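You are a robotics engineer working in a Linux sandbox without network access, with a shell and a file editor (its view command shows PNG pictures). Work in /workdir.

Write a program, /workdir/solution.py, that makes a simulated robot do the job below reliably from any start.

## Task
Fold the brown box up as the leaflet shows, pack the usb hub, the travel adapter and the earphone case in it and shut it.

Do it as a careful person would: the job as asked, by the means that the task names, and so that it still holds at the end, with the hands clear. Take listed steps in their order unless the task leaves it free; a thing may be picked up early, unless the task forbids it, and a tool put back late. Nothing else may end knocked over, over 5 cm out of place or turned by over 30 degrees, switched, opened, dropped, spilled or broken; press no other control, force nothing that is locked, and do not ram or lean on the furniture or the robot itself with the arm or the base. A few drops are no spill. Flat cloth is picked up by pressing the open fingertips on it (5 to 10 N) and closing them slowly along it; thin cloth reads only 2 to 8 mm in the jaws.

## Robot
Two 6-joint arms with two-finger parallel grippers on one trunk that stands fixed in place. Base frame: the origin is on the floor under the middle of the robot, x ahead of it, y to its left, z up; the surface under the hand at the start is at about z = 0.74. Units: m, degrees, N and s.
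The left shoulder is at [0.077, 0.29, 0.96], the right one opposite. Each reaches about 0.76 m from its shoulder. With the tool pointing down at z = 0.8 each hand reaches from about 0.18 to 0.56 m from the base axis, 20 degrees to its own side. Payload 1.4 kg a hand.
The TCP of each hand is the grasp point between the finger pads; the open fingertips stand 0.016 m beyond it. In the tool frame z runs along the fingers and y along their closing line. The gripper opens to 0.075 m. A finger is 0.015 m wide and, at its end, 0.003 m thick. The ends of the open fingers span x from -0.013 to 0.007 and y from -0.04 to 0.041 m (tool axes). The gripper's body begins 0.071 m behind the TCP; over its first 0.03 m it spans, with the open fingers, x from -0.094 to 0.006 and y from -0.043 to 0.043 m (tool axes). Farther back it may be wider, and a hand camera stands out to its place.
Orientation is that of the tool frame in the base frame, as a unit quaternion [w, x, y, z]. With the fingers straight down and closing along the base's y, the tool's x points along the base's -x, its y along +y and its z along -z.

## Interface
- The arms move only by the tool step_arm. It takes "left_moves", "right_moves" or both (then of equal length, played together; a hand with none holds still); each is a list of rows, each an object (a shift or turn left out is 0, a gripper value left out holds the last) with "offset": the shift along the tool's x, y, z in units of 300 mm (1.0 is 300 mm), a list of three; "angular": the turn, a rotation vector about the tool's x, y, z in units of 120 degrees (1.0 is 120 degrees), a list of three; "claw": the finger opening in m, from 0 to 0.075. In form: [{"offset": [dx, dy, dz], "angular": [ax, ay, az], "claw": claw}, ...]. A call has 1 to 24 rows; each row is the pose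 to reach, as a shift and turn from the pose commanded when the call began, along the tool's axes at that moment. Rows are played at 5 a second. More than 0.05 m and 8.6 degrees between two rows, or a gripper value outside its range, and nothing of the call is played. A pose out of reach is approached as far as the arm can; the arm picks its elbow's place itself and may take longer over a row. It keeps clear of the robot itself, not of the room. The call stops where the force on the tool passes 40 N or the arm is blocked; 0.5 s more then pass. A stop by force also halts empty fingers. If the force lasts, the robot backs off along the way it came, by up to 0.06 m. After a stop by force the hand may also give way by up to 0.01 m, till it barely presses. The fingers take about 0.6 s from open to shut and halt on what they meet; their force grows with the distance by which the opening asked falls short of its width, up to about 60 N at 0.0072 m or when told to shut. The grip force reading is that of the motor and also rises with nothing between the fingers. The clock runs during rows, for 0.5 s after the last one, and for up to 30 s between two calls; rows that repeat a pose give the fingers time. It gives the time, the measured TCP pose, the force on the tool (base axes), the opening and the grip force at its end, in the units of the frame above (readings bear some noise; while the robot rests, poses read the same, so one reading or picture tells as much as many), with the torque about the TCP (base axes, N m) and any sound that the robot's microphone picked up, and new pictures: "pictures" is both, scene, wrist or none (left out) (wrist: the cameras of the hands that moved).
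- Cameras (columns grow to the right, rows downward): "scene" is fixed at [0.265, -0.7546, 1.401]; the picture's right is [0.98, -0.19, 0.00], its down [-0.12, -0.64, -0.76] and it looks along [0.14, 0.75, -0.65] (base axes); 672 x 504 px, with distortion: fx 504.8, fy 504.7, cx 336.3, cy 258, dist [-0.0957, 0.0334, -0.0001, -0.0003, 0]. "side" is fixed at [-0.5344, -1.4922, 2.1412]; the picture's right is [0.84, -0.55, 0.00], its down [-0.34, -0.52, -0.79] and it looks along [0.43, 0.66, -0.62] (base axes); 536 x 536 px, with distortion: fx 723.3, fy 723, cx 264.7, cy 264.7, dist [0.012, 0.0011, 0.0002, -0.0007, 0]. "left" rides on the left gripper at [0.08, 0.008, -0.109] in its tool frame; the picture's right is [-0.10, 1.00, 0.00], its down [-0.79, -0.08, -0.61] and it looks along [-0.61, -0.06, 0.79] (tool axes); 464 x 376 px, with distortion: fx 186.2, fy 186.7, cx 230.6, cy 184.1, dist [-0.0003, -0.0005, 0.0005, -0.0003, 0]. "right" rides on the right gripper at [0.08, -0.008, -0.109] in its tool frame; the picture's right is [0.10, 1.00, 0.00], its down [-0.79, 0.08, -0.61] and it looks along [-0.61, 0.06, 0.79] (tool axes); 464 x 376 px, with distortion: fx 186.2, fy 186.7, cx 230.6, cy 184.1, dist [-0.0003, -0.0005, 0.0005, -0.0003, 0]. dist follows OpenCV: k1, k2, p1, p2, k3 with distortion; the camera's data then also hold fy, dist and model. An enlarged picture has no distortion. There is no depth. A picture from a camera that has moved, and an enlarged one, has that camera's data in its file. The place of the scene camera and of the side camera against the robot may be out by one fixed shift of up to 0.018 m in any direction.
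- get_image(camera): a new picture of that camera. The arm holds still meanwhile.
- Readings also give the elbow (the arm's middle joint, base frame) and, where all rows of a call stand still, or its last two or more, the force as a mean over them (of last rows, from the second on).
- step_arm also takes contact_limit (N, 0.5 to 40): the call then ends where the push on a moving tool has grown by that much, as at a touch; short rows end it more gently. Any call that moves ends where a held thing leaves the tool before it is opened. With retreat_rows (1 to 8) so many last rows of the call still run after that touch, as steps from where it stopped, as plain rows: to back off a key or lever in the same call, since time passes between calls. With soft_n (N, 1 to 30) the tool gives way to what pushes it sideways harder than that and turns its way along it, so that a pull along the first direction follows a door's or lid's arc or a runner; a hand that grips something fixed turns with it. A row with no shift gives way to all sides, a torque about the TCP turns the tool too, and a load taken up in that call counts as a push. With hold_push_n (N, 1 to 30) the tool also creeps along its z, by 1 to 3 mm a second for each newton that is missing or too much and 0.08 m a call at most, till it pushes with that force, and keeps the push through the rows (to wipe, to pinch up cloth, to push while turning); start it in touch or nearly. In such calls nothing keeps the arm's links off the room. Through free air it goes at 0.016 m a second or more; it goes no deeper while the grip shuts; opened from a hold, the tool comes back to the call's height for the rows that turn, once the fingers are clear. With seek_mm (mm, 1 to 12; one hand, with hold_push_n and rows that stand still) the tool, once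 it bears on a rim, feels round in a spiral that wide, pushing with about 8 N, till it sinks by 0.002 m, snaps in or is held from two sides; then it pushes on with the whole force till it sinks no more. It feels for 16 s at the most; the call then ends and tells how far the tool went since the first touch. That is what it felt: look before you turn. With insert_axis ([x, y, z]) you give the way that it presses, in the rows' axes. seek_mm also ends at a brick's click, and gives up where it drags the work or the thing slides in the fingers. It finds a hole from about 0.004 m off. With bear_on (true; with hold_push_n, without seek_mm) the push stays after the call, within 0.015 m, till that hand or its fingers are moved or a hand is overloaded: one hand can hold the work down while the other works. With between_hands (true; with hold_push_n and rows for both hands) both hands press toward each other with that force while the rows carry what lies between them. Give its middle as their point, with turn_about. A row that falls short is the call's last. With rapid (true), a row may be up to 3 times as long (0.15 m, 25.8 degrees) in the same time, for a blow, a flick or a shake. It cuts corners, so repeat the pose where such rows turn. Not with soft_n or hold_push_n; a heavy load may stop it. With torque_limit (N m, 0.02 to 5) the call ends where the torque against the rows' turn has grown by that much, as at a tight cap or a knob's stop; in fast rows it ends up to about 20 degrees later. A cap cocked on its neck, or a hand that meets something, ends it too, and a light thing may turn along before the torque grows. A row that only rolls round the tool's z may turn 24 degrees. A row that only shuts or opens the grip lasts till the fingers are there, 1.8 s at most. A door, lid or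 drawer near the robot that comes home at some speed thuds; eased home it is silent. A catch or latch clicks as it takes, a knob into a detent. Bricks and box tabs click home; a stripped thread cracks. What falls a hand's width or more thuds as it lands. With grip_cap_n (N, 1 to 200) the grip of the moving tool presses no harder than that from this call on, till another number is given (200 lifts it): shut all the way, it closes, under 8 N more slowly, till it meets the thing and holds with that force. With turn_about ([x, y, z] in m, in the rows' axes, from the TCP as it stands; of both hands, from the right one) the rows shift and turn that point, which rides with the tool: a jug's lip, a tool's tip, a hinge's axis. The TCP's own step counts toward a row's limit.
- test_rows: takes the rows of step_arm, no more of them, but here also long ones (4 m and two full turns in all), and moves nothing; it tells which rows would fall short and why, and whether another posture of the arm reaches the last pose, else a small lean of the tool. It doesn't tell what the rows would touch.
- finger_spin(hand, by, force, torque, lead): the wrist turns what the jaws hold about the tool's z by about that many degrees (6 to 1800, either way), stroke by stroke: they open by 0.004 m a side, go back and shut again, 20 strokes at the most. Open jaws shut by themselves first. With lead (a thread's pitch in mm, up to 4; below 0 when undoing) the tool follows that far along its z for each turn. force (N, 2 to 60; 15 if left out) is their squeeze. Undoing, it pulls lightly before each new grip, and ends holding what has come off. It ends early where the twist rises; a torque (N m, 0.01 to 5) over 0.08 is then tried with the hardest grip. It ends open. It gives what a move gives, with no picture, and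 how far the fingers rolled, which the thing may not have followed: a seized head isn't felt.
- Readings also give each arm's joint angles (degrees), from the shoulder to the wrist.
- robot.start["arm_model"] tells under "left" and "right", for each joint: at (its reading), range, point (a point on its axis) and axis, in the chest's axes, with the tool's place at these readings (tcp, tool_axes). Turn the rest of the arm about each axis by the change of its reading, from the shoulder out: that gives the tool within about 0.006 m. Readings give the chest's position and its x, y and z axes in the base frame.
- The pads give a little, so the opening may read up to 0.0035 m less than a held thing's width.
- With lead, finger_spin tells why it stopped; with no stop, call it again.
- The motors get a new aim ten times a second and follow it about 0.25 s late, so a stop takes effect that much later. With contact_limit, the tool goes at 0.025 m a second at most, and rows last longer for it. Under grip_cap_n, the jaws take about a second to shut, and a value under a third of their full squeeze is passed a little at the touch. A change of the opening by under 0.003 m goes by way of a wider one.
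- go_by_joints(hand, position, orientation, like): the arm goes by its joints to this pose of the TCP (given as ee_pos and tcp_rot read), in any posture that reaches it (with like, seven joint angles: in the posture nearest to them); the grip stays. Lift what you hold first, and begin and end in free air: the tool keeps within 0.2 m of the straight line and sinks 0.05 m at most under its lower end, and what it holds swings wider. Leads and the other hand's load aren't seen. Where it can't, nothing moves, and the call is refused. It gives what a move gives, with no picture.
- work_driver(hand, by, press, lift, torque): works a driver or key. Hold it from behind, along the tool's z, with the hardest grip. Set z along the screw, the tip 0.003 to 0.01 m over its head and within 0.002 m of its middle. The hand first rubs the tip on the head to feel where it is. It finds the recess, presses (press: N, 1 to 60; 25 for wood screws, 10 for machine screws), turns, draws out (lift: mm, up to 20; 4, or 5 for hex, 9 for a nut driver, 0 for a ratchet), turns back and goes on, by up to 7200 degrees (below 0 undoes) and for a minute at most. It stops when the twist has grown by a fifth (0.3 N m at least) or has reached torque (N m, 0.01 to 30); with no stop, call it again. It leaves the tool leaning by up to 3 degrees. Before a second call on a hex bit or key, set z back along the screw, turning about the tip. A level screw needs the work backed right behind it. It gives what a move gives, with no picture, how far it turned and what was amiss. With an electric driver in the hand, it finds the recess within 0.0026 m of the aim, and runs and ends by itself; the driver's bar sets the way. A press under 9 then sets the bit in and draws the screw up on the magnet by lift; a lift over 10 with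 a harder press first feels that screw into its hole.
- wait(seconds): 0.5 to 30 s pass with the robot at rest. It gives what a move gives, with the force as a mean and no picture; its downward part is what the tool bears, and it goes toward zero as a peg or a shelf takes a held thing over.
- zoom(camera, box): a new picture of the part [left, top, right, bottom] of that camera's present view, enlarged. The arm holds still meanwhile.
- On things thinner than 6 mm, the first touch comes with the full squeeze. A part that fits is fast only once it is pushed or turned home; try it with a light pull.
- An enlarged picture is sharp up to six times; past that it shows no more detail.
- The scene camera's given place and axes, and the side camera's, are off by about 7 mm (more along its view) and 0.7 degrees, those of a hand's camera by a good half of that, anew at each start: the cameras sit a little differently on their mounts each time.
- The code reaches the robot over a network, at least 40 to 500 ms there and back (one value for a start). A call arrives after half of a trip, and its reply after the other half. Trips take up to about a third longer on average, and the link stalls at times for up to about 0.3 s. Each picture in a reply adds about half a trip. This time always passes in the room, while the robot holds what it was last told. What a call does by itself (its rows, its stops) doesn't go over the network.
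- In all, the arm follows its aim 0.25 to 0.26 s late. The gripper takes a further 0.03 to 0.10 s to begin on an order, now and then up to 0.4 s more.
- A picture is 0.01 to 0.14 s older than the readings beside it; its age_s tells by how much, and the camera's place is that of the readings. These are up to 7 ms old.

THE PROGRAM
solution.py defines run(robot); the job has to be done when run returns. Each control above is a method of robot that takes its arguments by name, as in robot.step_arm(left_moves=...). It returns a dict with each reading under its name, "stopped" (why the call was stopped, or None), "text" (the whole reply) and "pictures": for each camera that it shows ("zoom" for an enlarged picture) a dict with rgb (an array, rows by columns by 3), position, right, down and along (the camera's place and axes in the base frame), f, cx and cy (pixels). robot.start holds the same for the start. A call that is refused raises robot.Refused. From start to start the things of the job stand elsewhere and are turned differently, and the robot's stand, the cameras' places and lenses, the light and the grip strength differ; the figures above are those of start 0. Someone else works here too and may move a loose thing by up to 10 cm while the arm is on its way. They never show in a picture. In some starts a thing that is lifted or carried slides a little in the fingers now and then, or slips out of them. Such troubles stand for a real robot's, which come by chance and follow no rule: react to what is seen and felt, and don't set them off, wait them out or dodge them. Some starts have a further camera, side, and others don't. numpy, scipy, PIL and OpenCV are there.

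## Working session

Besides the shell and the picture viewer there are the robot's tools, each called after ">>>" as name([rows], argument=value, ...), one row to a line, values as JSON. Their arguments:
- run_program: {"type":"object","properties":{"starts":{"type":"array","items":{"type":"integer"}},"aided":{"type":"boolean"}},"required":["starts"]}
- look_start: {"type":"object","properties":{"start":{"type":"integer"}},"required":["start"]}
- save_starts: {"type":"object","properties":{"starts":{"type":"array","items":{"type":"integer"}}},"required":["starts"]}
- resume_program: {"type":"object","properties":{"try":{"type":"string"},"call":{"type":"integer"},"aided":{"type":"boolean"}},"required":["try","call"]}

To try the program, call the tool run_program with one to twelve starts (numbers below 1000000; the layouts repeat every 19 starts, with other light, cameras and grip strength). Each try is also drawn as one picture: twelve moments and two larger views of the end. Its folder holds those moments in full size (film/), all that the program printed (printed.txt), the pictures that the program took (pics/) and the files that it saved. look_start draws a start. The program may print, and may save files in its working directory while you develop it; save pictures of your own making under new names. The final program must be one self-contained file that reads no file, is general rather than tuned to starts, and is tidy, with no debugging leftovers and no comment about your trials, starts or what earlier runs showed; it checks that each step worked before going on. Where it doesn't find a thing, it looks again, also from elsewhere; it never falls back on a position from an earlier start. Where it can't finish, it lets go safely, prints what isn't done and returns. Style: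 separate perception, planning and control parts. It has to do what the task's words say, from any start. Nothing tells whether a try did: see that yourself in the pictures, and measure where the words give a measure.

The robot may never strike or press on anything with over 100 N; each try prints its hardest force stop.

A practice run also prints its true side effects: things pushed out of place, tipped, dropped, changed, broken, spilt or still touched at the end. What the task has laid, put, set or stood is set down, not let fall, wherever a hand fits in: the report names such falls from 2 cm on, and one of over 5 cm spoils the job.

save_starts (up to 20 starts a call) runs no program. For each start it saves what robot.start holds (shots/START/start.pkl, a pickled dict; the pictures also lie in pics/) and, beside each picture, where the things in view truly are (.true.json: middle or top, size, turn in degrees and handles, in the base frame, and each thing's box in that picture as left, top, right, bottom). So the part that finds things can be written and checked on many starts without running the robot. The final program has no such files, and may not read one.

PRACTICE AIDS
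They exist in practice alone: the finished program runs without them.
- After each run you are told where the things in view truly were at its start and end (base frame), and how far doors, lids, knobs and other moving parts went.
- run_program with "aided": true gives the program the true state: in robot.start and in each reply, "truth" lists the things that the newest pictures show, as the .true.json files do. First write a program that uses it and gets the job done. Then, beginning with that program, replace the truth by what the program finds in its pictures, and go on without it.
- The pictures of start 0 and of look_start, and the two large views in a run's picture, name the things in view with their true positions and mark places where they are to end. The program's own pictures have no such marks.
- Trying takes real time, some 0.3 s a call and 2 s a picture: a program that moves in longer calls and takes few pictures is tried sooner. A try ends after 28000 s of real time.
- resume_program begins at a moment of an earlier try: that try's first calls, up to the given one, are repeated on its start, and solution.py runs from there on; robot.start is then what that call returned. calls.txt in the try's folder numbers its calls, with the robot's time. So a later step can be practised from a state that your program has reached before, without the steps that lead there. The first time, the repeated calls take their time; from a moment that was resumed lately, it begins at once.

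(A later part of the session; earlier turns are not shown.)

```bash
cd /workdir; python dev/rep.py 101 | cut -c1-220; for s in 21 27; do echo == $s; sed -n '/STEP 10/,/STEP 11/p' runs/101_start$s/log.txt | sed 's/ r \[.*w0 box/ box/; s/ e\[[^]]*\]//; s/the commanded pose.*//' | grep -v "the held thing" | awk '/w[0-9]+ box/{c++} c>13' | cut -c1-150 | head -32; done
```

```text
101_start19 t 1440 n 666 END 1mmmmd 3BBB 4bBss 5dBBss 6d 10cc 11Bs 12bBs 13bBBs 15mmm | last 17
101_start20 t 1520 n 706 END 1mmmd 3BxBB 4dbBss 5dbBss 6d 10cc 11Bss 12bbBs 13bBBs 15mmm | last 17
101_start21 t 1463 n 697 ... 1mmmmdd 3BBB 4bBss 5dbBxBsss 6d 10!!! | last 10
      10@529 lock_front attempt:  the tabs haven't clicked
      10@585 lock_front attempt:  the tabs haven't clicked
      10@641 lock_front attempt:  the tabs haven't clicked
      FAILED sol.Trouble: the tabs haven't clicked
101_start25 t 1657 n 784 END 1mmmmddd 3BBb 4bBsss 5dbBBsss 6d 10cc 11Bs 12bbBBs 13bBBs 15mmm | last 17
101_start26 t 1617 n 691 END 1mmmmd 3BBB 4bBss 5dbBss 6d 10cc 11BBs 12bBs 13bbBBs 15mmmFm | last 17
101_start27 t 1427 n 645 ... 1mmd 3BB 4bBss 5dbxxsss 6d 10d!!!d | last 10
      10@470 lock_front attempt:  the tabs haven't clicked
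      10@526 lock_front attempt:  the tabs haven't clicked
      10@582 lock_front attempt:  the tabs haven't clicked
      FAILED sol.Trouble: the tabs haven't clicked
101_start30 t 1542 n 747 END 1mmmmd 3BBb 4bBbss 5ddbBsss 10cc 11Bs 12bbBBss 13bbBBs 15mmm | last 17
101_start33 t 1942 n 937 ... 1mmmmmdd 3BB 4bbbbdbbBssss 5dBBss 6d 10cc 11bBs 12bbbBs 13bbBBs 15mmmFmmmmmmm!mm!! | last 15
      1@65 left hand out of reach, approached as far as the arm can: row 1 (row 1: the 
      10@585 left hand out of reach, approached as far as the arm can: row 1 (row 1: the 
      15@902 pack attempt the:  the items don't stay in the box
      15@931 pack attempt:  there is no way to take the earphone case
      15@935 pack attempt:  there is no way to take the earphone case
      FAILED sol.Trouble: there is no way to take the earphone case
101_start34 t 1713 n 739 END 1mmd 3BB 4bBsss 5dbxss 6d 10cc 11Bs 12bbBs 13bBBss 15mmm | last 17
101_start35 t 1685 n 746 END 1mmmmdd 3BB 4bBsss 5ddbBsss 8d 10cc 11BBs 12bBs 13bBBs 14d 15mFmmm | last 17
101_start36 t 1472 n 723 END 1mmmdd 3BBB 4bBss 5dxbBss 6d 10dcc 11BBss 12bbBBs 13bBBs 15mmm | last 17
101_start37 t 1607 n 720 END 1mmmd 3BBb 4bBsss 5dbbBss 6d 10cc 11Bs 12bBBs 13bBBs 15mm!Fmm | last 17
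      15@656 send play follow f:  stopped in row 18 (left hand): the held thing left the tool; the comm
== 21
[487 1116]   T  l [-52.5  78.2  23. ] F[ 0  0 -3] w21 box 397 28 -2 z0 fw=90 top=21 in=135
[489 1119]   T  l [-51.8  83.8  22. ] F[ 0  0 -4] w8 box 397 28 -2 z0 fw=91 top=56 in=123
[492 1124]   T  l [-49.8  84.7  20. ] F[  0   0 -10] w10 box 397 28 -2 z0 fw=90 top=59 in=119
[497 1130]   T  l [-49.1  84.8  18.2] F[  0   0 -18] w10 box 397 28 -2 z0 fw=90 top=80 in=100
[499 1132]   T  l [-51.   86.   14.2] F[  0   0 -26] w10 box 397 28 -2 z0 fw=90 top=81 in=100
[501 1135]   T  l [-48.6  84.9  19.3] F[ 0  0 -8] w10 box 397 28 -2 z0 fw=90 top=82 in=99
[504 1140]   T  l [-48.6  84.8  19.6] F[  0   0 -10] w11 box 397 28 -2 z0 fw=90 top=82 in=98
[506 1142]   T  l [-49.   84.4  18.4] F[  0   0 -18] w11 box 397 28 -2 z0 fw=90 top=82 in=98
[508 1145]   T  l [-51.8  85.3  15.1] F[  0   0 -26] w11 box 397 28 -2 z0 fw=90 top=88 in=92
[510 1148]   T  l [-49.1  84.4  19.6] F[ 0  0 -8] w11 box 397 28 -2 z0 fw=90 top=88 in=92
[513 1152]   T  l [-48.7  84.8  19.6] F[  0   0 -10] w10 box 397 28 -2 z0 fw=90 top=88 in=93
[515 1155]   T  l [-49.2  84.6  18.6] F[  0   0 -18] w10 box 397 28 -2 z0 fw=90 top=88 in=93
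[517 1157]   T  l [-51.7  86.   15.6] F[  0   0 -26] w10 box 398 28 -2 z0 fw=90 top=88 in=93
[519 1160]   T  l [-48.4  84.7  19.9] F[ 0  0 -8] w10 box 398 28 -2 z0 fw=90 top=88 in=93
[521 1163]   T  l [-48.7  84.9  20.9] F[ 0  0 -2] w10 box 398 28 -2 z0 fw=90 top=88 in=93
[524 1167]   T  l [-45.7  88.9  72.4] F[0 0 0] w30 box 398 28 -2 z0 fw=90 top=87 in=93
[529 1180]  look l 393 25 -2.8 (398 28 -2) Fs=87(89) Nfe=83(90) Ffe=85(90) Nbe=89(91) fw=90(89) top=78(87) in=101(93) a198/0.99
[529 1180]  LET GO  line 1881, in lock_front <-  line 1797, in attempt <- Traceback (most recent call last): sol.Trouble: the tabs haven't clicked
[536 1192]  look l 394 26 -2.7 (398 28 -2) a197/0.99
[539 1196]  look l 393 24 -2.6 (398 28 -2) Fs=90(89) Fbe=90 a271/1.00
[546 1213]   T  l [-53.4  85.2  19.1] F[ 0  0 -3] w20 box 398 29 -2 z0 fw=90 top=87 in=93
[548 1216]   T  l [-52.5  83.9  18.9] F[ 0  0 -4] w9 box 398 29 -2 z0 fw=90 top=87 in=94
[551 1221]   T  l [-51.8  83.9  18.9] F[  0   0 -10] w10 box 398 29 -2 z0 fw=90 top=85 in=95
[553 1224]   T  l [-51.2  83.6  17.8] F[  0   0 -18] w10 box 398 29 -2 z0 fw=90 top=86 in=94
[555 1226]   T  l [-52.7  84.3  14.8] F[  0   0 -26] w10 box 398 29 -2 z0 fw=90 top=89 in=92
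[557 1229]   T  l [-50.6  84.   19.8] F[ 0  0 -8] w10 box 399 29 -2 z0 fw=90 top=89 in=92
[560 1233]   T  l [-50.6  84.6  20.2] F[  0   0 -10] w11 box 399 29 -2 z0 fw=90 top=89 in=92
[562 1236]   T  l [-51.   84.2  18.6] F[  0   0 -18] w11 box 399 29 -2 z0 fw=90 top=89 in=92
[564 1238]   T  l [-53.1  85.1  17. ] F[  0   0 -26] w11 box 399 29 -2 z0 fw=90 top=89 in=92
[566 1241]   T  l [-50.1  84.1  20.1] F[ 0  0 -8] w11 box 399 29 -2 z0 fw=90 top=89 in=92
[569 1246]   T  l [-50.6  84.4  20.1] F[  0   0 -10] w9 box 399 29 -2 z0 fw=90 top=89 in=91
[571 1249]   T  l [-50.6  84.4  19.1] F[  0   0 -18] w9 box 399 29 -2 z0 fw=90 top=89 in=91
== 27
[428 1031]   T  l [-48.   78.   25.8] F[ 0  0 -3] w21 box 388 51 -2 z0 fw=90 top=24 in=132
[430 1035]   T  l [-47.8  83.5  24.4] F[ 0  0 -4] w8 box 388 51 -2 z0 fw=91 top=57 in=122
[436 1045]   T  l [-48.2  84.4  24.5] F[  0   0 -10] w9 box 389 51 -2 z0 fw=90 top=62 in=118
[438 1048]   T  l [-48.2  85.   22.2] F[  0   0 -18] w10 box 389 51 -2 z0 fw=90 top=80 in=100
[440 1050]   T  l [-50.5  85.8  19.1] F[  0   0 -26] w10 box 389 52 -2 z0 fw=90 top=81 in=99
[442 1054]   T  l [-47.9  84.9  23.3] F[ 0  0 -8] w10 box 389 52 -2 z0 fw=90 top=82 in=98
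[445 1058]   T  l [-48.   85.1  23.6] F[  0   0 -10] w11 box 389 52 -2 z0 fw=90 top=82 in=98
[447 1061]   T  l [-48.   85.   22.4] F[  0   0 -18] w11 box 389 52 -2 z0 fw=90 top=82 in=98
[449 1064]   T  l [-49.6  85.8  19. ] F[  0   0 -25] w11 box 389 52 -2 z0 fw=90 top=89 in=92
[451 1067]   T  l [-47.9  85.4  23.6] F[ 0  0 -8] w11 box 389 52 -2 z0 fw=90 top=89 in=92
[454 1072]   T  l [-48.   85.4  23.8] F[  0   0 -10] w9 box 389 52 -2 z0 fw=90 top=89 in=91
[456 1075]   T  l [-48.8  85.9  22. ] F[  0   0 -18] w9 box 389 52 -2 z0 fw=90 top=89 in=91
[458 1078]   T  l [-50.4  86.4  20.6] F[  0   0 -25] w9 box 389 52 -2 z0 fw=90 top=89 in=91
[460 1081]   T  l [-47.7  85.8  23.5] F[ 0  0 -8] w9 box 389 52 -2 z0 fw=90 top=89 in=91
[462 1083]   T  l [-47.4  85.6  24.3] F[ 0  0 -2] w9 box 389 52 -2 z0 fw=90 top=89 in=91
[465 1088]   T  l [-44.3  90.3  71.4] F[0 0 0] w30 box 389 53 -2 z0 fw=89 top=88 in=91
[470 1101]  look l 397 51 -2.0 (390 53 -2) Ns=89(89) Fs=88(89) Nfe=84(90) Ffe=86(90) Nbe=88(91) Fbe=91(91) fw=90(89) top=78(88) in=101(91) a191/0.99
[470 1101]  LET GO  line 1881, in lock_front <-  line 1797, in attempt <- Traceback (most recent call last): sol.Trouble: the tabs haven't clicked
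[477 1114]  look l 397 51 -2.0 (390 53 -2) Fs=89(89) a179/1.00
[480 1119]  look l 393 51 -1.8 (390 53 -2) Nbe=88 Fbe=91 a236/1.00
[487 1136]   T  l [-54.6  82.   21.2] F[ 0  0 -3] w20 box 390 53 -2 z0 fw=90 top=88 in=91
[489 1140]   T  l [-54.  84.  21.] F[ 0  0 -4] w9 box 390 53 -2 z0 fw=90 top=89 in=92
[492 1147]   T  l [-54.4  84.2  21.4] F[  0   0 -10] w10 box 390 53 -2 z0 fw=90 top=87 in=93
[494 1150]   T  l [-54.   83.9  20.8] F[  0   0 -18] w10 box 390 53 -2 z0 fw=90 top=88 in=93
[496 1152]   T  l [-56.   84.5  17.7] F[  0   0 -25] w10 box 390 53 -2 z0 fw=90 top=88 in=92
[498 1156]   T  l [-53.7  84.   22.2] F[ 0  0 -8] w10 box 390 53 -2 z0 fw=90 top=88 in=92
[501 1160]   T  l [-53.   84.   22.2] F[  0   0 -10] w10 box 390 53 -2 z0 fw=90 top=88 in=92
[503 1163]   T  l [-53.4  84.1  21.6] F[  0   0 -18] w10 box 390 53 -2 z0 fw=90 top=88 in=92
[505 1166]   T  l [-56.4  85.1  18.6] F[  0   0 -25] w10 box 391 53 -2 z0 fw=90 top=88 in=92
[507 1169]   T  l [-52.7  84.4  22.6] F[ 0  0 -8] w10 box 391 54 -2 z0 fw=90 top=88 in=92
[510 1174]   T  l [-52.6  85.1  22.1] F[  0   0 -10] w9 box 391 54 -2 z0 fw=90 top=89 in=91
[512 1177]   T  l [-53.3  84.8  21.5] F[  0   0 -18] w9 box 391 54 -2 z0 fw=90 top=89 in=91
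```

```bash
cd /workdir; sed -n '/STEP 15/,$p' runs/101_start33/log.txt | cut -c1-200 | head -60; grep -n "move ear\|now ear" runs/101_start33/log.txt | cut -c1-200 | head; sed -n '73,304p' src/d_plan.py
```

```text
[777 1677] STEP 15 pack the items real 1806 cpu 27
[777 1677]  move usb [507.5 300.  179. ] (519 304 180 z9) l head -1 lean 0 open 58 to [371.8  -5.3 176.3]
[791 1704]   now usb [371.   -1.6 176.3] (380 -2 176 z12)
[791 1704]  move tra [383. 300. 180.] (390 304 0 z14) l head -0 lean 0 open 66 to [408.8  55.4  86.3]
[803 1728]   now tra [405.8  59.9  84.3] (415 60 -94 z17)
[803 1728]  move ear [277.8 325.  284. ] (287 327 -76 z12) l head -76 lean 0 open 70 to [345.7  56.5  -3.7]
[806 1733]  FIND earphone case
[810 1740]   now ear [212.6 320.9 104.5] (222 324 -75 z12)
[810 1740]  move tra [405.8  59.9  84.3] (415 60 -94 z17) l head -96 lean 0 open 57 to [408.8  55.4  86.3]
[824 1764]   now tra [405.8  53.9  82.3] (415 53 -95 z17)
[824 1764]  move tra [405.8  53.9  82.3] (415 53 -95 z17) l head -98 lean 0 open 57 to [408.8  55.4  86.3]
[837 1784]   now tra [404.3  55.4  83.3] (414 56 -94 z17)
[837 1784]  move tra [404.3  55.4  83.3] (414 56 -94 z17) l head -97 lean 0 open 66 to [408.8  55.4  86.3]
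[850 1804]   now tra [405.8  56.9  82.3] (415 57 -95 z17)
[850 1804]  move tra [405.8  56.9  82.3] (415 57 -95 z17) l head -98 lean 0 open 57 to [408.8  55.4  86.3]
[863 1823]   now tra [408.   57.7  79.3] (417 58 -95 z17)
[863 1823]  move tra [408.   57.7  79.3] (417 58 -95 z17) l head -101 lean 0 open 57 to [408.8  55.4  86.3]
[876 1843]   now tra [406.5  57.7  83.3] (416 58 -96 z17)
[876 1843]  move tra [406.5  57.7  83.3] (416 58 -96 z17) l head -97 lean 0 open 57 to [408.8  55.4  86.3]
[889 1862]   now tra [406.5  61.4  79.3] (415 60 -96 z17)
[889 1862]  move tra [406.5  61.4  79.3] (415 60 -96 z17) l head -101 lean 0 open 57 to [408.8  55.4  86.3]
[902 1882]   now tra [405.   60.7  78.3] (414 62 -95 z17)
[902 1882]  LET GO  line 1925, in pack <-  line 1797, in attempt <- Traceback (most recent call last): sol.Trouble: the items don't stay in the box
[906 1890]  move tra [405.   60.7  78.3] (414 62 -95 z17) l head -102 lean 0 open 57 to [408.8  55.4  86.3]
[918 1912]   now tra [405.8  56.9  83.3] (415 55 -95 z17)
[918 1912]  move tra [405.8  56.9  83.3] (415 55 -95 z17) l head -97 lean 0 open 57 to [408.8  55.4  86.3]
[931 1932]   now tra [412.5  59.9  84.3] (418 56 -94 z17)
[931 1932]  LET GO  line 1923, in pack <-  line 1797, in attempt <- Traceback (most recent call last): sol.Trouble: there is no way to take the earphone case
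[935 1940]  LET GO  line 1923, in pack <-  line 1797, in attempt <- Traceback (most recent call last): sol.Trouble: there is no way to take the earphone case
[937 1942] FAILED Traceback (most recent call last):
  File "/workdir/dev/harness.py", line 75, in drive
    job.attempt(step); job.next+=1
    ~~~~~~~~~~~^^^^^^
  File "/workdir/dev/sol.py", line 1797, in attempt
    return action()
  File "/workdir/dev/sol.py", line 1923, in pack
    raise Trouble("there is no way to take the " + todo[0].name)
sol.Trouble: there is no way to take the earphone case

11:[67 123]  move ear [ 479.6 -248.9   84. ] (489 -250 83 z15) r head 84 lean 0 open 70 to [460. -60.  90.]
12:[80 149]   now ear [456.3 -63.   90. ] (466 -62 90 z15)
13:[80 149]  move ear [456.3 -63.   90. ] (466 -62 90 z15) l head -90 lean 25 open 70 to [280. 310. 280.]
14:[95 183]   now ear [277.8 325.  284. ] (287 327 -76 z12)
163:[803 1728]  move ear [277.8 325.  284. ] (287 327 -76 z12) l head -76 lean 0 open 70 to [345.7  56.5  -3.7]
165:[810 1740]   now ear [212.6 320.9 104.5] (222 324 -75 z12)

class Relief:
    """How high the things on the table stand, each taken to be wider by a margin."""

    def __init__(self, table, box, items, margin):
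        self.table, heights = table, table.heights.copy()
        for name, pose in box.poses().items():
            if name:
                skin = pose(PANELS[name].skin)
                np.maximum.at(heights, table.cells(skin), (skin[:, 2] - TABLE_Z).astype(np.float32))
        for item in items:
            heights = np.maximum(heights, table.cover([item.block]) * np.float32(item.foot + item.size[2] * MM))
        size = 2 * round(margin / table.CELL) + 1
        self.heights = cv2.dilate(heights, cv2.getStructuringElement(cv2.MORPH_ELLIPSE, (size, size)))

    def room(self, points):
        return (points[:, 2] - TABLE_Z - self.heights[self.table.cells(points)]).min()

    def over(self, poses, points, gap):
        """These poses of a body, raised to one arch that keeps its points this far over everything."""
        need = np.array([pose.p[2] + max(0, gap - self.room(pose(points))) for pose in poses])
        need = np.max([need, np.r_[need[1:], 0], np.r_[0, need[:-1]]], 0)
        arch = np.minimum(np.maximum.accumulate(need), np.maximum.accumulate(need[::-1])[::-1])
        return [Pose(np.r_[pose.p[:2], z], pose.R) for pose, z in zip(poses, arch)]


def choose_station(table):
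    """Where to fold the box: square to the robot, with room for the hands and, beside it, for the items."""
    def cost(y):
        taken = [(table.cover([on_table(STATION_X, y, 0)(area)]) > table.free).sum() for area in (WORK_AREA, PARKING_STRIP)]
        return abs(y - 0.05) + 3e-4 * taken[0] + 5e-5 * taken[1]
    return vec(STATION_X, min(np.arange(0.02, 0.101, 0.005), key=cost), 0)


def keep_clear(table, box, station):
    """The part of the table that the blank passes over on its way to the station, and that the work there takes."""
    goal = np.r_[station + DRAWN_IN, box.state[3:]]
    swept = table.cover([s for t in np.linspace(0, 1, 12) for s in box.solids(box.state + (goal - box.state) * t)])
    return cv2.dilate(swept, np.ones((9, 9))) | table.cover([on_table(*station)(WORK_AREA)])


def is_packed(item, box):
    corners = box.frame.inv()(item.block)
    return np.abs(corners[:, :2]).max() < 0.074 and np.abs(corners[:, :2].mean(0)).max() < 0.055


def off_slot(item, box):
    return np.linalg.norm(box.frame.inv()(item.frame.p)[:2] - vec(*SLOTS[item.name]) * MM)


def carry(item, move, relief):
    """The fingertips' way with the item, as low as what stands between allows."""
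    points = np.vstack([gripper_points(move.grasp.width), move.grasp.pose.inv()(item.sole)])
    ends = [frame * move.grasp.pose for frame in (item.frame, on_table(*move.goal, move.foot))]
    return relief.over(between(*ends, 0.02), points, 0.013) + ends[1:]


class Planner:
    """Chooses grasps, and places to put the items."""

    def __init__(self, models, table, items, station):
        self.models, self.table, self.items, self.ready = models, table, items, Box(*station)
        for crease, angle in READY_TO_PACK.items():
            self.ready.expect(crease, angle, 1)

    def outward(self, hand, point):
        return np.r_[point[:2] - self.models[hand].points[0][:2], 0]

    def leaning(self, hand, *points):
        """The tool down, leaning as far as it must to get at these points and to keep its camera off the robot."""
        out = max((self.outward(hand, p) for p in points), key=np.linalg.norm)
        lean, back = np.clip((np.linalg.norm(out) - 0.42) / 0.25, 0, 0.7), 0.335 - min(p[0] for p in points)
        return ry(np.clip(400 * back, 0, 20)) @ rot(cross(unit(out), UP) * lean) @ DOWN

    def tracks(self, box, goal):
        """The ways of two fingertips, well apart on flat card and within easy reach, that take the box to the goal."""
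        frames = [on_table(*(box.state[:3] + (goal - box.state[:3]) * t)) for t in np.linspace(0, 1, 5)]
        xs = (0, 60, -60) if max(box.angle(end + " side") for end in END.values()) < 20 else (0,)
        lefts = product(xs, (10, 60, 110) if box.angle("front wall") < 20 else (10,))
        rights = product(xs, (-180, -220, -270) + ((-115,) if len(xs) > 1 else ()))

        def track(spot):
            return [frame(vec(*spot, 2) * MM) for frame in frames]

        def cost(hand, spot):
            far = max(np.linalg.norm(self.outward(hand, p)) for p in track(spot))
            near = 0.335 - min(p[0] for p in track(spot))
            return 0.1 * far + max(far - 0.42, 0) + 3 * max(near, 0) + 0.3 * MM * abs(spot[0])
        pairs = [(left, right) for left, right in product(lefts, rights) if left[1] - right[1] > 185]
        return dict(zip(HANDS, map(track, min(pairs, key=lambda pair: sum(map(cost, HANDS, pair))))))

    def view(self, point, swing=0):
        """A hand and its pose to look at a point from, straight on or swung round it."""
        hand = "left" if point[1] > 0 else "right"
        out = self.outward(hand, point)
        way = rz(swing) @ unit(out)
        spot = np.r_[point[:2], TABLE_Z + 0.13] - 0.05 * way
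        spot[:2] = np.clip(spot[:2], (0.3, -0.45), (0.5, 0.42))
        R = self.leaning(hand, spot + 0.04 * way) @ DOWN @ rz(np.degrees(np.arctan2(way[1], way[0]))) @ DOWN
        return hand, Pose(spot, R)

    def fits(self, hand, pose, points, relief):
        if np.linalg.norm(self.outward(hand, pose(vec(0, 0, -0.25)))) > 0.5:
            return False
        points, model = pose(points), self.models[hand]
        return (points[:, 0].min() > 0.19 and relief.room(points) > 0 and model.reaches(pose)
                and model.reaches(pose.shifted(0.05 * UP), 0.05))

    def grasps(self, item, relief, askew, hands):
        """The ways to take the item as it lies, the best ones first. Askew ones turn it as the jaws shut."""
        ways = [(lean / 20 + abs(twist) / 5 + abs(roll) / 3 + (gap < 20) + (turn % 180 > 0), turn, lean, twist, roll, gap)
                for turn in ((0, 90, 180, 270) if item.size[0] < 55 else (0, 180)) for lean in (0, 10, 18, 25, 32, 39, 46)
                for twist in ((0, -12, 12, -24, 24) if askew else (0,)) for roll in ((0, -9, 9) if askew else (0,))
                for gap in (26, 17)]
        for _, turn, lean, twist, roll, gap in sorted(ways):
            width = item.size[0 if turn % 180 else 1]
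            opening = min(75, width + gap + abs(twist))
            R = rz(turn + twist) @ ry(-lean) @ rx(roll) @ DOWN
            height = 4.5 + 6.5 * abs(R[2, 0]) + opening / 2 * abs(R[2, 1])
            pose = Pose((item.size[2] / 2 * UP + R[:, 2] * (height - item.size[2] / 2) / R[2, 2]) * MM, R)
            points = gripper_points(opening * MM)
            for hand in sorted(hands, key=lambda h: np.linalg.norm(self.outward(h, item.state))):
                if self.fits(hand, item.frame * pose, points, relief):
                    yield Grasp(hand, pose, width * MM, opening * MM)

    def transfers(self, item, box, goals, foot, askew=True, highest=0.11, gap=0.005):
        """The grasps and goals (a function of the hand) that go together, the best ones first."""
        others = [i for i in self.items if i is not item]
        whole, without, wide = (Relief(self.table, box, things, margin)
                                for things, margin in ((self.items, gap), (others, gap), (others, 0.01)))
        goals, tried = {h: goals(h) for h in HANDS}, {h: 0 for h in HANDS}
        for grasp in self.grasps(item, whole, askew, [h for h in HANDS if len(goals[h])]):
            hand, points = grasp.hand, gripper_points(grasp.width + 0.012)
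            tried[hand] += 1
            fitting = (g for g in goals[hand] if self.fits(hand, on_table(*g, foot) * grasp.pose, points, without))
            for goal in islice(fitting, 3 if tried[hand] < 16 else 0):
                move = Transfer(grasp, goal, foot)
                if all(p.p[2] < TABLE_Z + highest and self.models[hand].reaches(p, 0.05)
                       for p in carry(item, move, wide)[::2]):
                    yield move

    def first(self, item, moves, then):
        """The first of some moves after which there is a next one."""
        state, foot = item.state, item.foot
        for move in islice(moves, 10):
            item.state, item.foot = move.goal, move.foot
            onward = then()
            item.state, item.foot = state, foot
            if onward:
                return move
        return None

    def packing(self, item, box, anyhow=False):
        """A move of the item into the box: to its slot or, failing that, anyhow to where there is room."""
        spots = sorted(product(range(-49, 50, 3), range(-51, 52, 3)), key=lambda s: np.linalg.norm(vec(*s) - SLOTS[item.name]))
        tiers = [(spots[:25], 0.005, 0.0665), (spots[::5], 0.005, 0.0665), (spots[::2], 0.0025, 0.072)]
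        for near, gap, bound in tiers[:3 if anyhow else 1]:
            relief = Relief(self.table, box, [i for i in self.items if i is not item], gap)
            goals = [np.r_[box.frame(vec(x, y, 0) * MM)[:2], box.state[2] + turn] for x, y in near
                     for turn in (0, 180, 90, 270)[:4 if item.size[0] < 55 or len(near) > 25 else 2]]
            goals = [g for g in goals if np.abs(box.frame.inv()(on_table(*g)(item.sole))).max() < bound
                     and relief.room(on_table(*g, 0.005)(item.sole)) > 0]
            moves = self.transfers(item, box, lambda hand: goals, 0.003, False, 0.2 if anyhow else 0.11, gap)
            if move := next(moves, None):
                return move
        return None

    def bare_places(self, item, blocked, least_y):
        """For each hand, the places for the item on the bare table outside the blocked part, the handiest first."""
        table = self.table
        taken = blocked | cv2.dilate(table.cover([i.block for i in self.items if i is not item]), np.ones((21, 21)))
        room = cv2.distanceTransform((table.free > taken).view(np.uint8), cv2.DIST_L2, 3) * table.CELL
        places = np.array([(x, y, 0) for x in np.arange(0.27, 0.63, 0.01) for y in np.arange(least_y, 0.5, 0.01)])
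        places = places[room[table.cells(places)] > 0.02]
        turns = range(0, 360, 20)
        spots = np.vstack([places + (0, 0, turn) for turn in turns])
        slack = np.concatenate([room[table.cells(places[:, None] + item.sole @ rz(turn).T)].min(1) for turn in turns])
        spots, slack = spots[slack > 0.006], slack[slack > 0.006]

        def goals(hand):
            out = spots[:, :2] - self.models[hand].points[0][:2]
            far = np.linalg.norm(out, axis=1)
            across = np.abs(np.sin(np.radians(spots[:, 2]) - np.arctan2(out[:, 1], out[:, 0])))
            cost = (np.maximum(far - 0.44, 0) + np.maximum(0.3 - far, 0) - 3 * np.minimum(slack, 0.02) + 0.05 * across
                    + 0.1 * np.linalg.norm(spots[:, :2] - item.state[:2], axis=1))
            order = np.argsort(cost)
            order = order[far[order] < 0.56]
            return spots[np.r_[order[:40], order[40:1200:13]]]
        return goals

    def stowing(self, item, box, blocked):
        """A move of the item to a place beyond the front wall, from where the way into the box is short and low."""
        moves = self.transfers(item, box, self.bare_places(item, blocked, 0.1), 0.0)
        return self.first(item, moves, lambda: self.packing(item, self.ready))

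    def handing_over(self, item, box, blocked):
        """A move of the item to a place between the hands, from where it can be stowed."""
        relief = Relief(self.table, box, [i for i in self.items if i is not item], 0.02)
        spots = [vec(x, y, turn) for x in np.arange(0.36, 0.53, 0.02) for y in np.arange(-0.1, 0.13, 0.02)
                 for turn in (0, 180, 90, 270)]
        spots = [s for s in spots if relief.room(on_table(*s, 0.005)(item.sole)) > 0
                 and np.abs(box.frame.inv()(on_table(*s).p)).max() > 0.08]
        spots.sort(key=lambda s: max(np.linalg.norm(self.outward(h, s)) for h in HANDS) + abs(s[0] - 0.46))
        if not len(self.bare_places(item, blocked, 0.1)("left")):
            return None
        moves = self.transfers(item, box, lambda hand: spots, 0.003)
        return self.first(item, moves, lambda: self.stowing(item, box, blocked))

    def clearing(self, item, box, blocked):
        """A move of the item to any place outside the blocked part."""
        return next(self.transfers(item, box, self.bare_places(item, blocked, -0.5), 0.0), None)


class Crease:
    """A crease in the box frame (mm): a point of it, the way out along its flat panel, that panel's length and width."""

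    def __init__(self, name, point, out, length, width, normal=UP):
        self.name, self.point, self.out, self.normal = name, vec(*point), vec(*out), vec(*normal)
        self.length, self.width, self.axis = length, width, cross(out, normal)

    def turn(self, angle):
        return rot(self.axis * np.radians(angle))

    def along(self, angle):
        return self.turn(angle) @ self.out

    def face(self, angle):
        return self.turn(angle) @ self.normal

    def moment(self, angle):
        return crease_moment(self.width, angle)
```

```bash
cd /workdir; wc -l src/*.py; cat src/h_job.py
```

```text
   215 src/a_geo.py
   147 src/b_things.py
     3 src/build.py
   407 src/c_see.py
   331 src/d_plan.py
   179 src/e_arms.py
   206 src/f_work.py
   289 src/g_fold.py
   171 src/h_job.py
  1948 total
# ---------------------------------------------------------------- the job

class Job(Folder):
    """The steps of the leaflet and the packing; each is checked, and tried again if it hasn't worked."""

    def attempt(self, action, tries=4):
        for left in range(tries - 1, -1, -1):
            try:
                return action()
            except Trouble:
                if not left:
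                    raise
                self.let_go()

    def stow_items(self):
        """Put the items out of the blank's way and, as far as there is room, where they are handy for the packing."""
        plan = self.planner
        for _ in range(16):
            blocked = keep_clear(self.table, self.box, self.station)
            in_way = [i for i in self.items if (self.table.cover([i.block]) & blocked).any()]
            todo = in_way + [i for i in self.items if i not in in_way and not plan.packing(i, plan.ready)]
            moves = ((item, way(item, self.box, blocked)) for way, items in
                     ((plan.stowing, todo), (plan.handing_over, todo), (plan.clearing, in_way)) for item in items)
            item, move = next((pair for pair in moves if pair[1]), (None, None))
            if not move:
                break
            self.move_item(item, move)
        if in_way:
            raise Trouble("the %s can't be put aside" % in_way[0].name)

    def make_room(self):
        """Clear the place where the box is to be folded, and draw the blank there."""
        self.stow_items()
        self.stand_by("right")
        self.look_from("left", (0, 60, 110), self.planner.leaning("left", self.box.frame(vec(0, 0.06, 0))))
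        self.place_box(self.station + DRAWN_IN)
        self.stow_items()

    def start_inner_wall(self):
        """Lift the end of the front wall off the table, for a finger to get under it later."""
        self.prise("left", Crease("inner wall", (0, 144.5, 1.5), (0, 1, 0), 47.8, 156), DOWN, 22)

    def raise_side(self, k):
        crease = Crease(END[k] + " side", (k * 81.5, 40, 1.5), (k, 0, 0), 50, 167)

        def measure():
            low = self.box.angle(crease.name) < 65
            for end in () if low else ("front", "back"):
                self.box.expect("%s %s ear" % (END[k], end), -7, 12)
            self.stand_by("right")
            self.look_from("left", *SIDE_VIEWS[k][not low])
        self.place_box(self.station + (DRAWN_IN if k > 0 else PUSHED_OUT))
        self.prise("left", crease, rz(-90) @ DOWN, 16 - 2 * k, 1 - 2 * k, SIDE_VIEWS[k][0])
        self.fold("left", crease, ry(8 * k) @ rx(-22) @ rz(-90) @ DOWN, 85, 148,
                  ((-k * 50, -55, 3), rx(35) @ rz(90 + 20 * k) @ DOWN), measure, staged=True)

    def fold_ear(self, k, hand):
        name = "%s %s ear" % (END[k], "front" if hand == "left" else "back")
        view = (-35 - 25 * k, SIDE[hand] * 30, 80), rz(SIDE[hand] * (30 * k - 90)) @ DOWN
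        if self.box.cases:
            self.look_from(hand, *view)
        self.place_box(self.station, (0.012, 0.02, 5))
        self.stand_by(*HANDS)
        self.clamp(OTHER[hand], k)
        self.swing_ear(hand, k, name, 143 if hand == "left" else 153)
        self.arms.follow({OTHER[hand]: self.arms.aim(OTHER[hand])}, rest=0)
        self.arms.grip(OTHER[hand], 0.03, rows=3, grip_cap_n=200)
        self.stand_by(OTHER[hand])
        self.look_from(hand, *view)
        if self.box.angle(name) < 70:
            raise Trouble("the %s isn't folded in" % name)

    def front_is_locked(self):
        self.stand_by("right")
        self.look_from("left", (-20, 20, 110), ry(-20) @ DOWN)
        return self.box.angle("front wall") > 80 and self.arms.clicks >= 2

    def lock_front(self):
        if self.front_is_locked():
            return
        self.place_box(self.station, (0.012, 0.02, 5))
        self.stand_by("right")
        self.look_from("left", (0, 170, 95), rx(-25) @ DOWN)
        self.hold("right", (0, -56, 3), rx(35) @ rz(90) @ DOWN)
        self.arms.clicks = 0
        if self.box.angle("front wall") < 80:
            self.roll_wall()
        else:
            self.travel({"left": self.wall_finger(66, 48, 0, 32, heel=HEEL)[0]}, 0.032)
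        self.pinch_wall()
        self.click_wall()
        if not self.front_is_locked():
            raise Trouble("the tabs haven't clicked")

    def fold_lid_part(self, k):
        """The near wing (-1), the flap (0) or the far wing (1)."""
        self.place_box(self.station, (0.012, 0.02, 5))
        holder = (0, -190, 3), rx(-42) @ DOWN
        if k:
            crease = Crease(END[k] + " wing", (k * 77.2, -250, 1.5), (k, 0, 0), 41.6, 147)
            self.prise("right", crease, rz(90) @ DOWN, 17, 1 - 2 * k)
            crease.point[1], R = -260, ry(8 * k) @ rx(30) @ rz(90) @ DOWN
            self.fold("right", crease, R, 86, 154, holder, partial(self.look_from, "right", (k * 30, -270, 80), R, 0.045))
        else:
            crease, R = Crease("flap", (0, -300.7, 1.5), (0, -1, 0), 40.3, 143), rx(10) @ DOWN
            self.prise("right", crease, DOWN, 17)
            self.fold("right", crease, R, 56, 107, holder, partial(self.look_from, "right", (0, -275, 80), R, 0.045))

    def raise_back_wall(self):
        for _ in range(3):
            self.stand_by("right")
            self.look_from("left", (0, 10, 150), rx(-30) @ rz(-80) @ DOWN)
            if self.box.angle("back wall") > 25:
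                return
            self.stand_by("left")
            self.place_box(self.station, (0.012, 0.02, 5))
            self.raise_back()
        raise Trouble("the back wall doesn't come up")

    def pack(self):
        plan, box = self.planner, self.box
        plan.ready = box
        for _ in range(10):
            todo = [i for i in self.items if not is_packed(i, box)]
            if not todo:
                return
            astray = [i for i in self.items if i not in todo and off_slot(i, box) > 0.008]
            blocked = cv2.dilate(self.table.cover(box.solids()), np.ones((33, 33)))
            anyhow = partial(plan.packing, anyhow=True)
            ways = ((plan.packing, todo), (anyhow, todo), (partial(plan.stowing, blocked=blocked), todo), (anyhow, astray),
                    (partial(plan.clearing, blocked=blocked), todo))
            moves = ((item, way(item, box)) for way, items in ways for item in items)
            item, move = next((pair for pair in moves if pair[1]), (None, None))
            if not move:
                raise Trouble("there is no way to take the " + todo[0].name)
            self.move_item(item, move)
        raise Trouble("the items don't stay in the box")

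    def shut(self):
        for _ in range(3):
            self.stand_by("right")
            self.look_from("left", (0, 60, 170), rx(-20) @ rz(-60) @ DOWN)
            if self.box.angle("back wall") + self.box.angle("lid") > 174:
                return
            self.close_lid()
            self.arms.wait(3)
        raise Trouble("the lid doesn't stay shut")

    def steps(self):
        steps = [("find the things", self.survey), ("make room", self.make_room), ("measure the blank", self.refine),
                 ("start the inner wall", self.start_inner_wall)]
        steps += [("raise the %s side" % END[k], partial(self.raise_side, k)) for k in (1, -1)]
        steps += [("fold in a %s ear" % END[k], partial(self.fold_ear, k, h)) for k in (1, -1) for h in HANDS]
        steps += [("lock the front wall", self.lock_front)]
        steps += [("fold the " + (END[k] + " wing" if k else "flap"), partial(self.fold_lid_part, k)) for k in (0, -1, 1)]
        return steps + [("raise the back wall", self.raise_back_wall), ("pack the items", self.pack),
                        ("shut the lid", self.shut), ("take the hands away", partial(self.stand_by, *HANDS))]


def run(robot):
    job = Job(robot)
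    steps = job.steps()
    for i, (_, step) in enumerate(steps):
        try:
            job.attempt(step)
        except (Trouble, robot.Refused) as trouble:
            print("Not done: %s (%s)." % (", ".join(name for name, _ in steps[i:]), trouble))
            with suppress(Trouble, robot.Refused):
                job.let_go()
            return
    print("The box is folded, packed and shut.")
```

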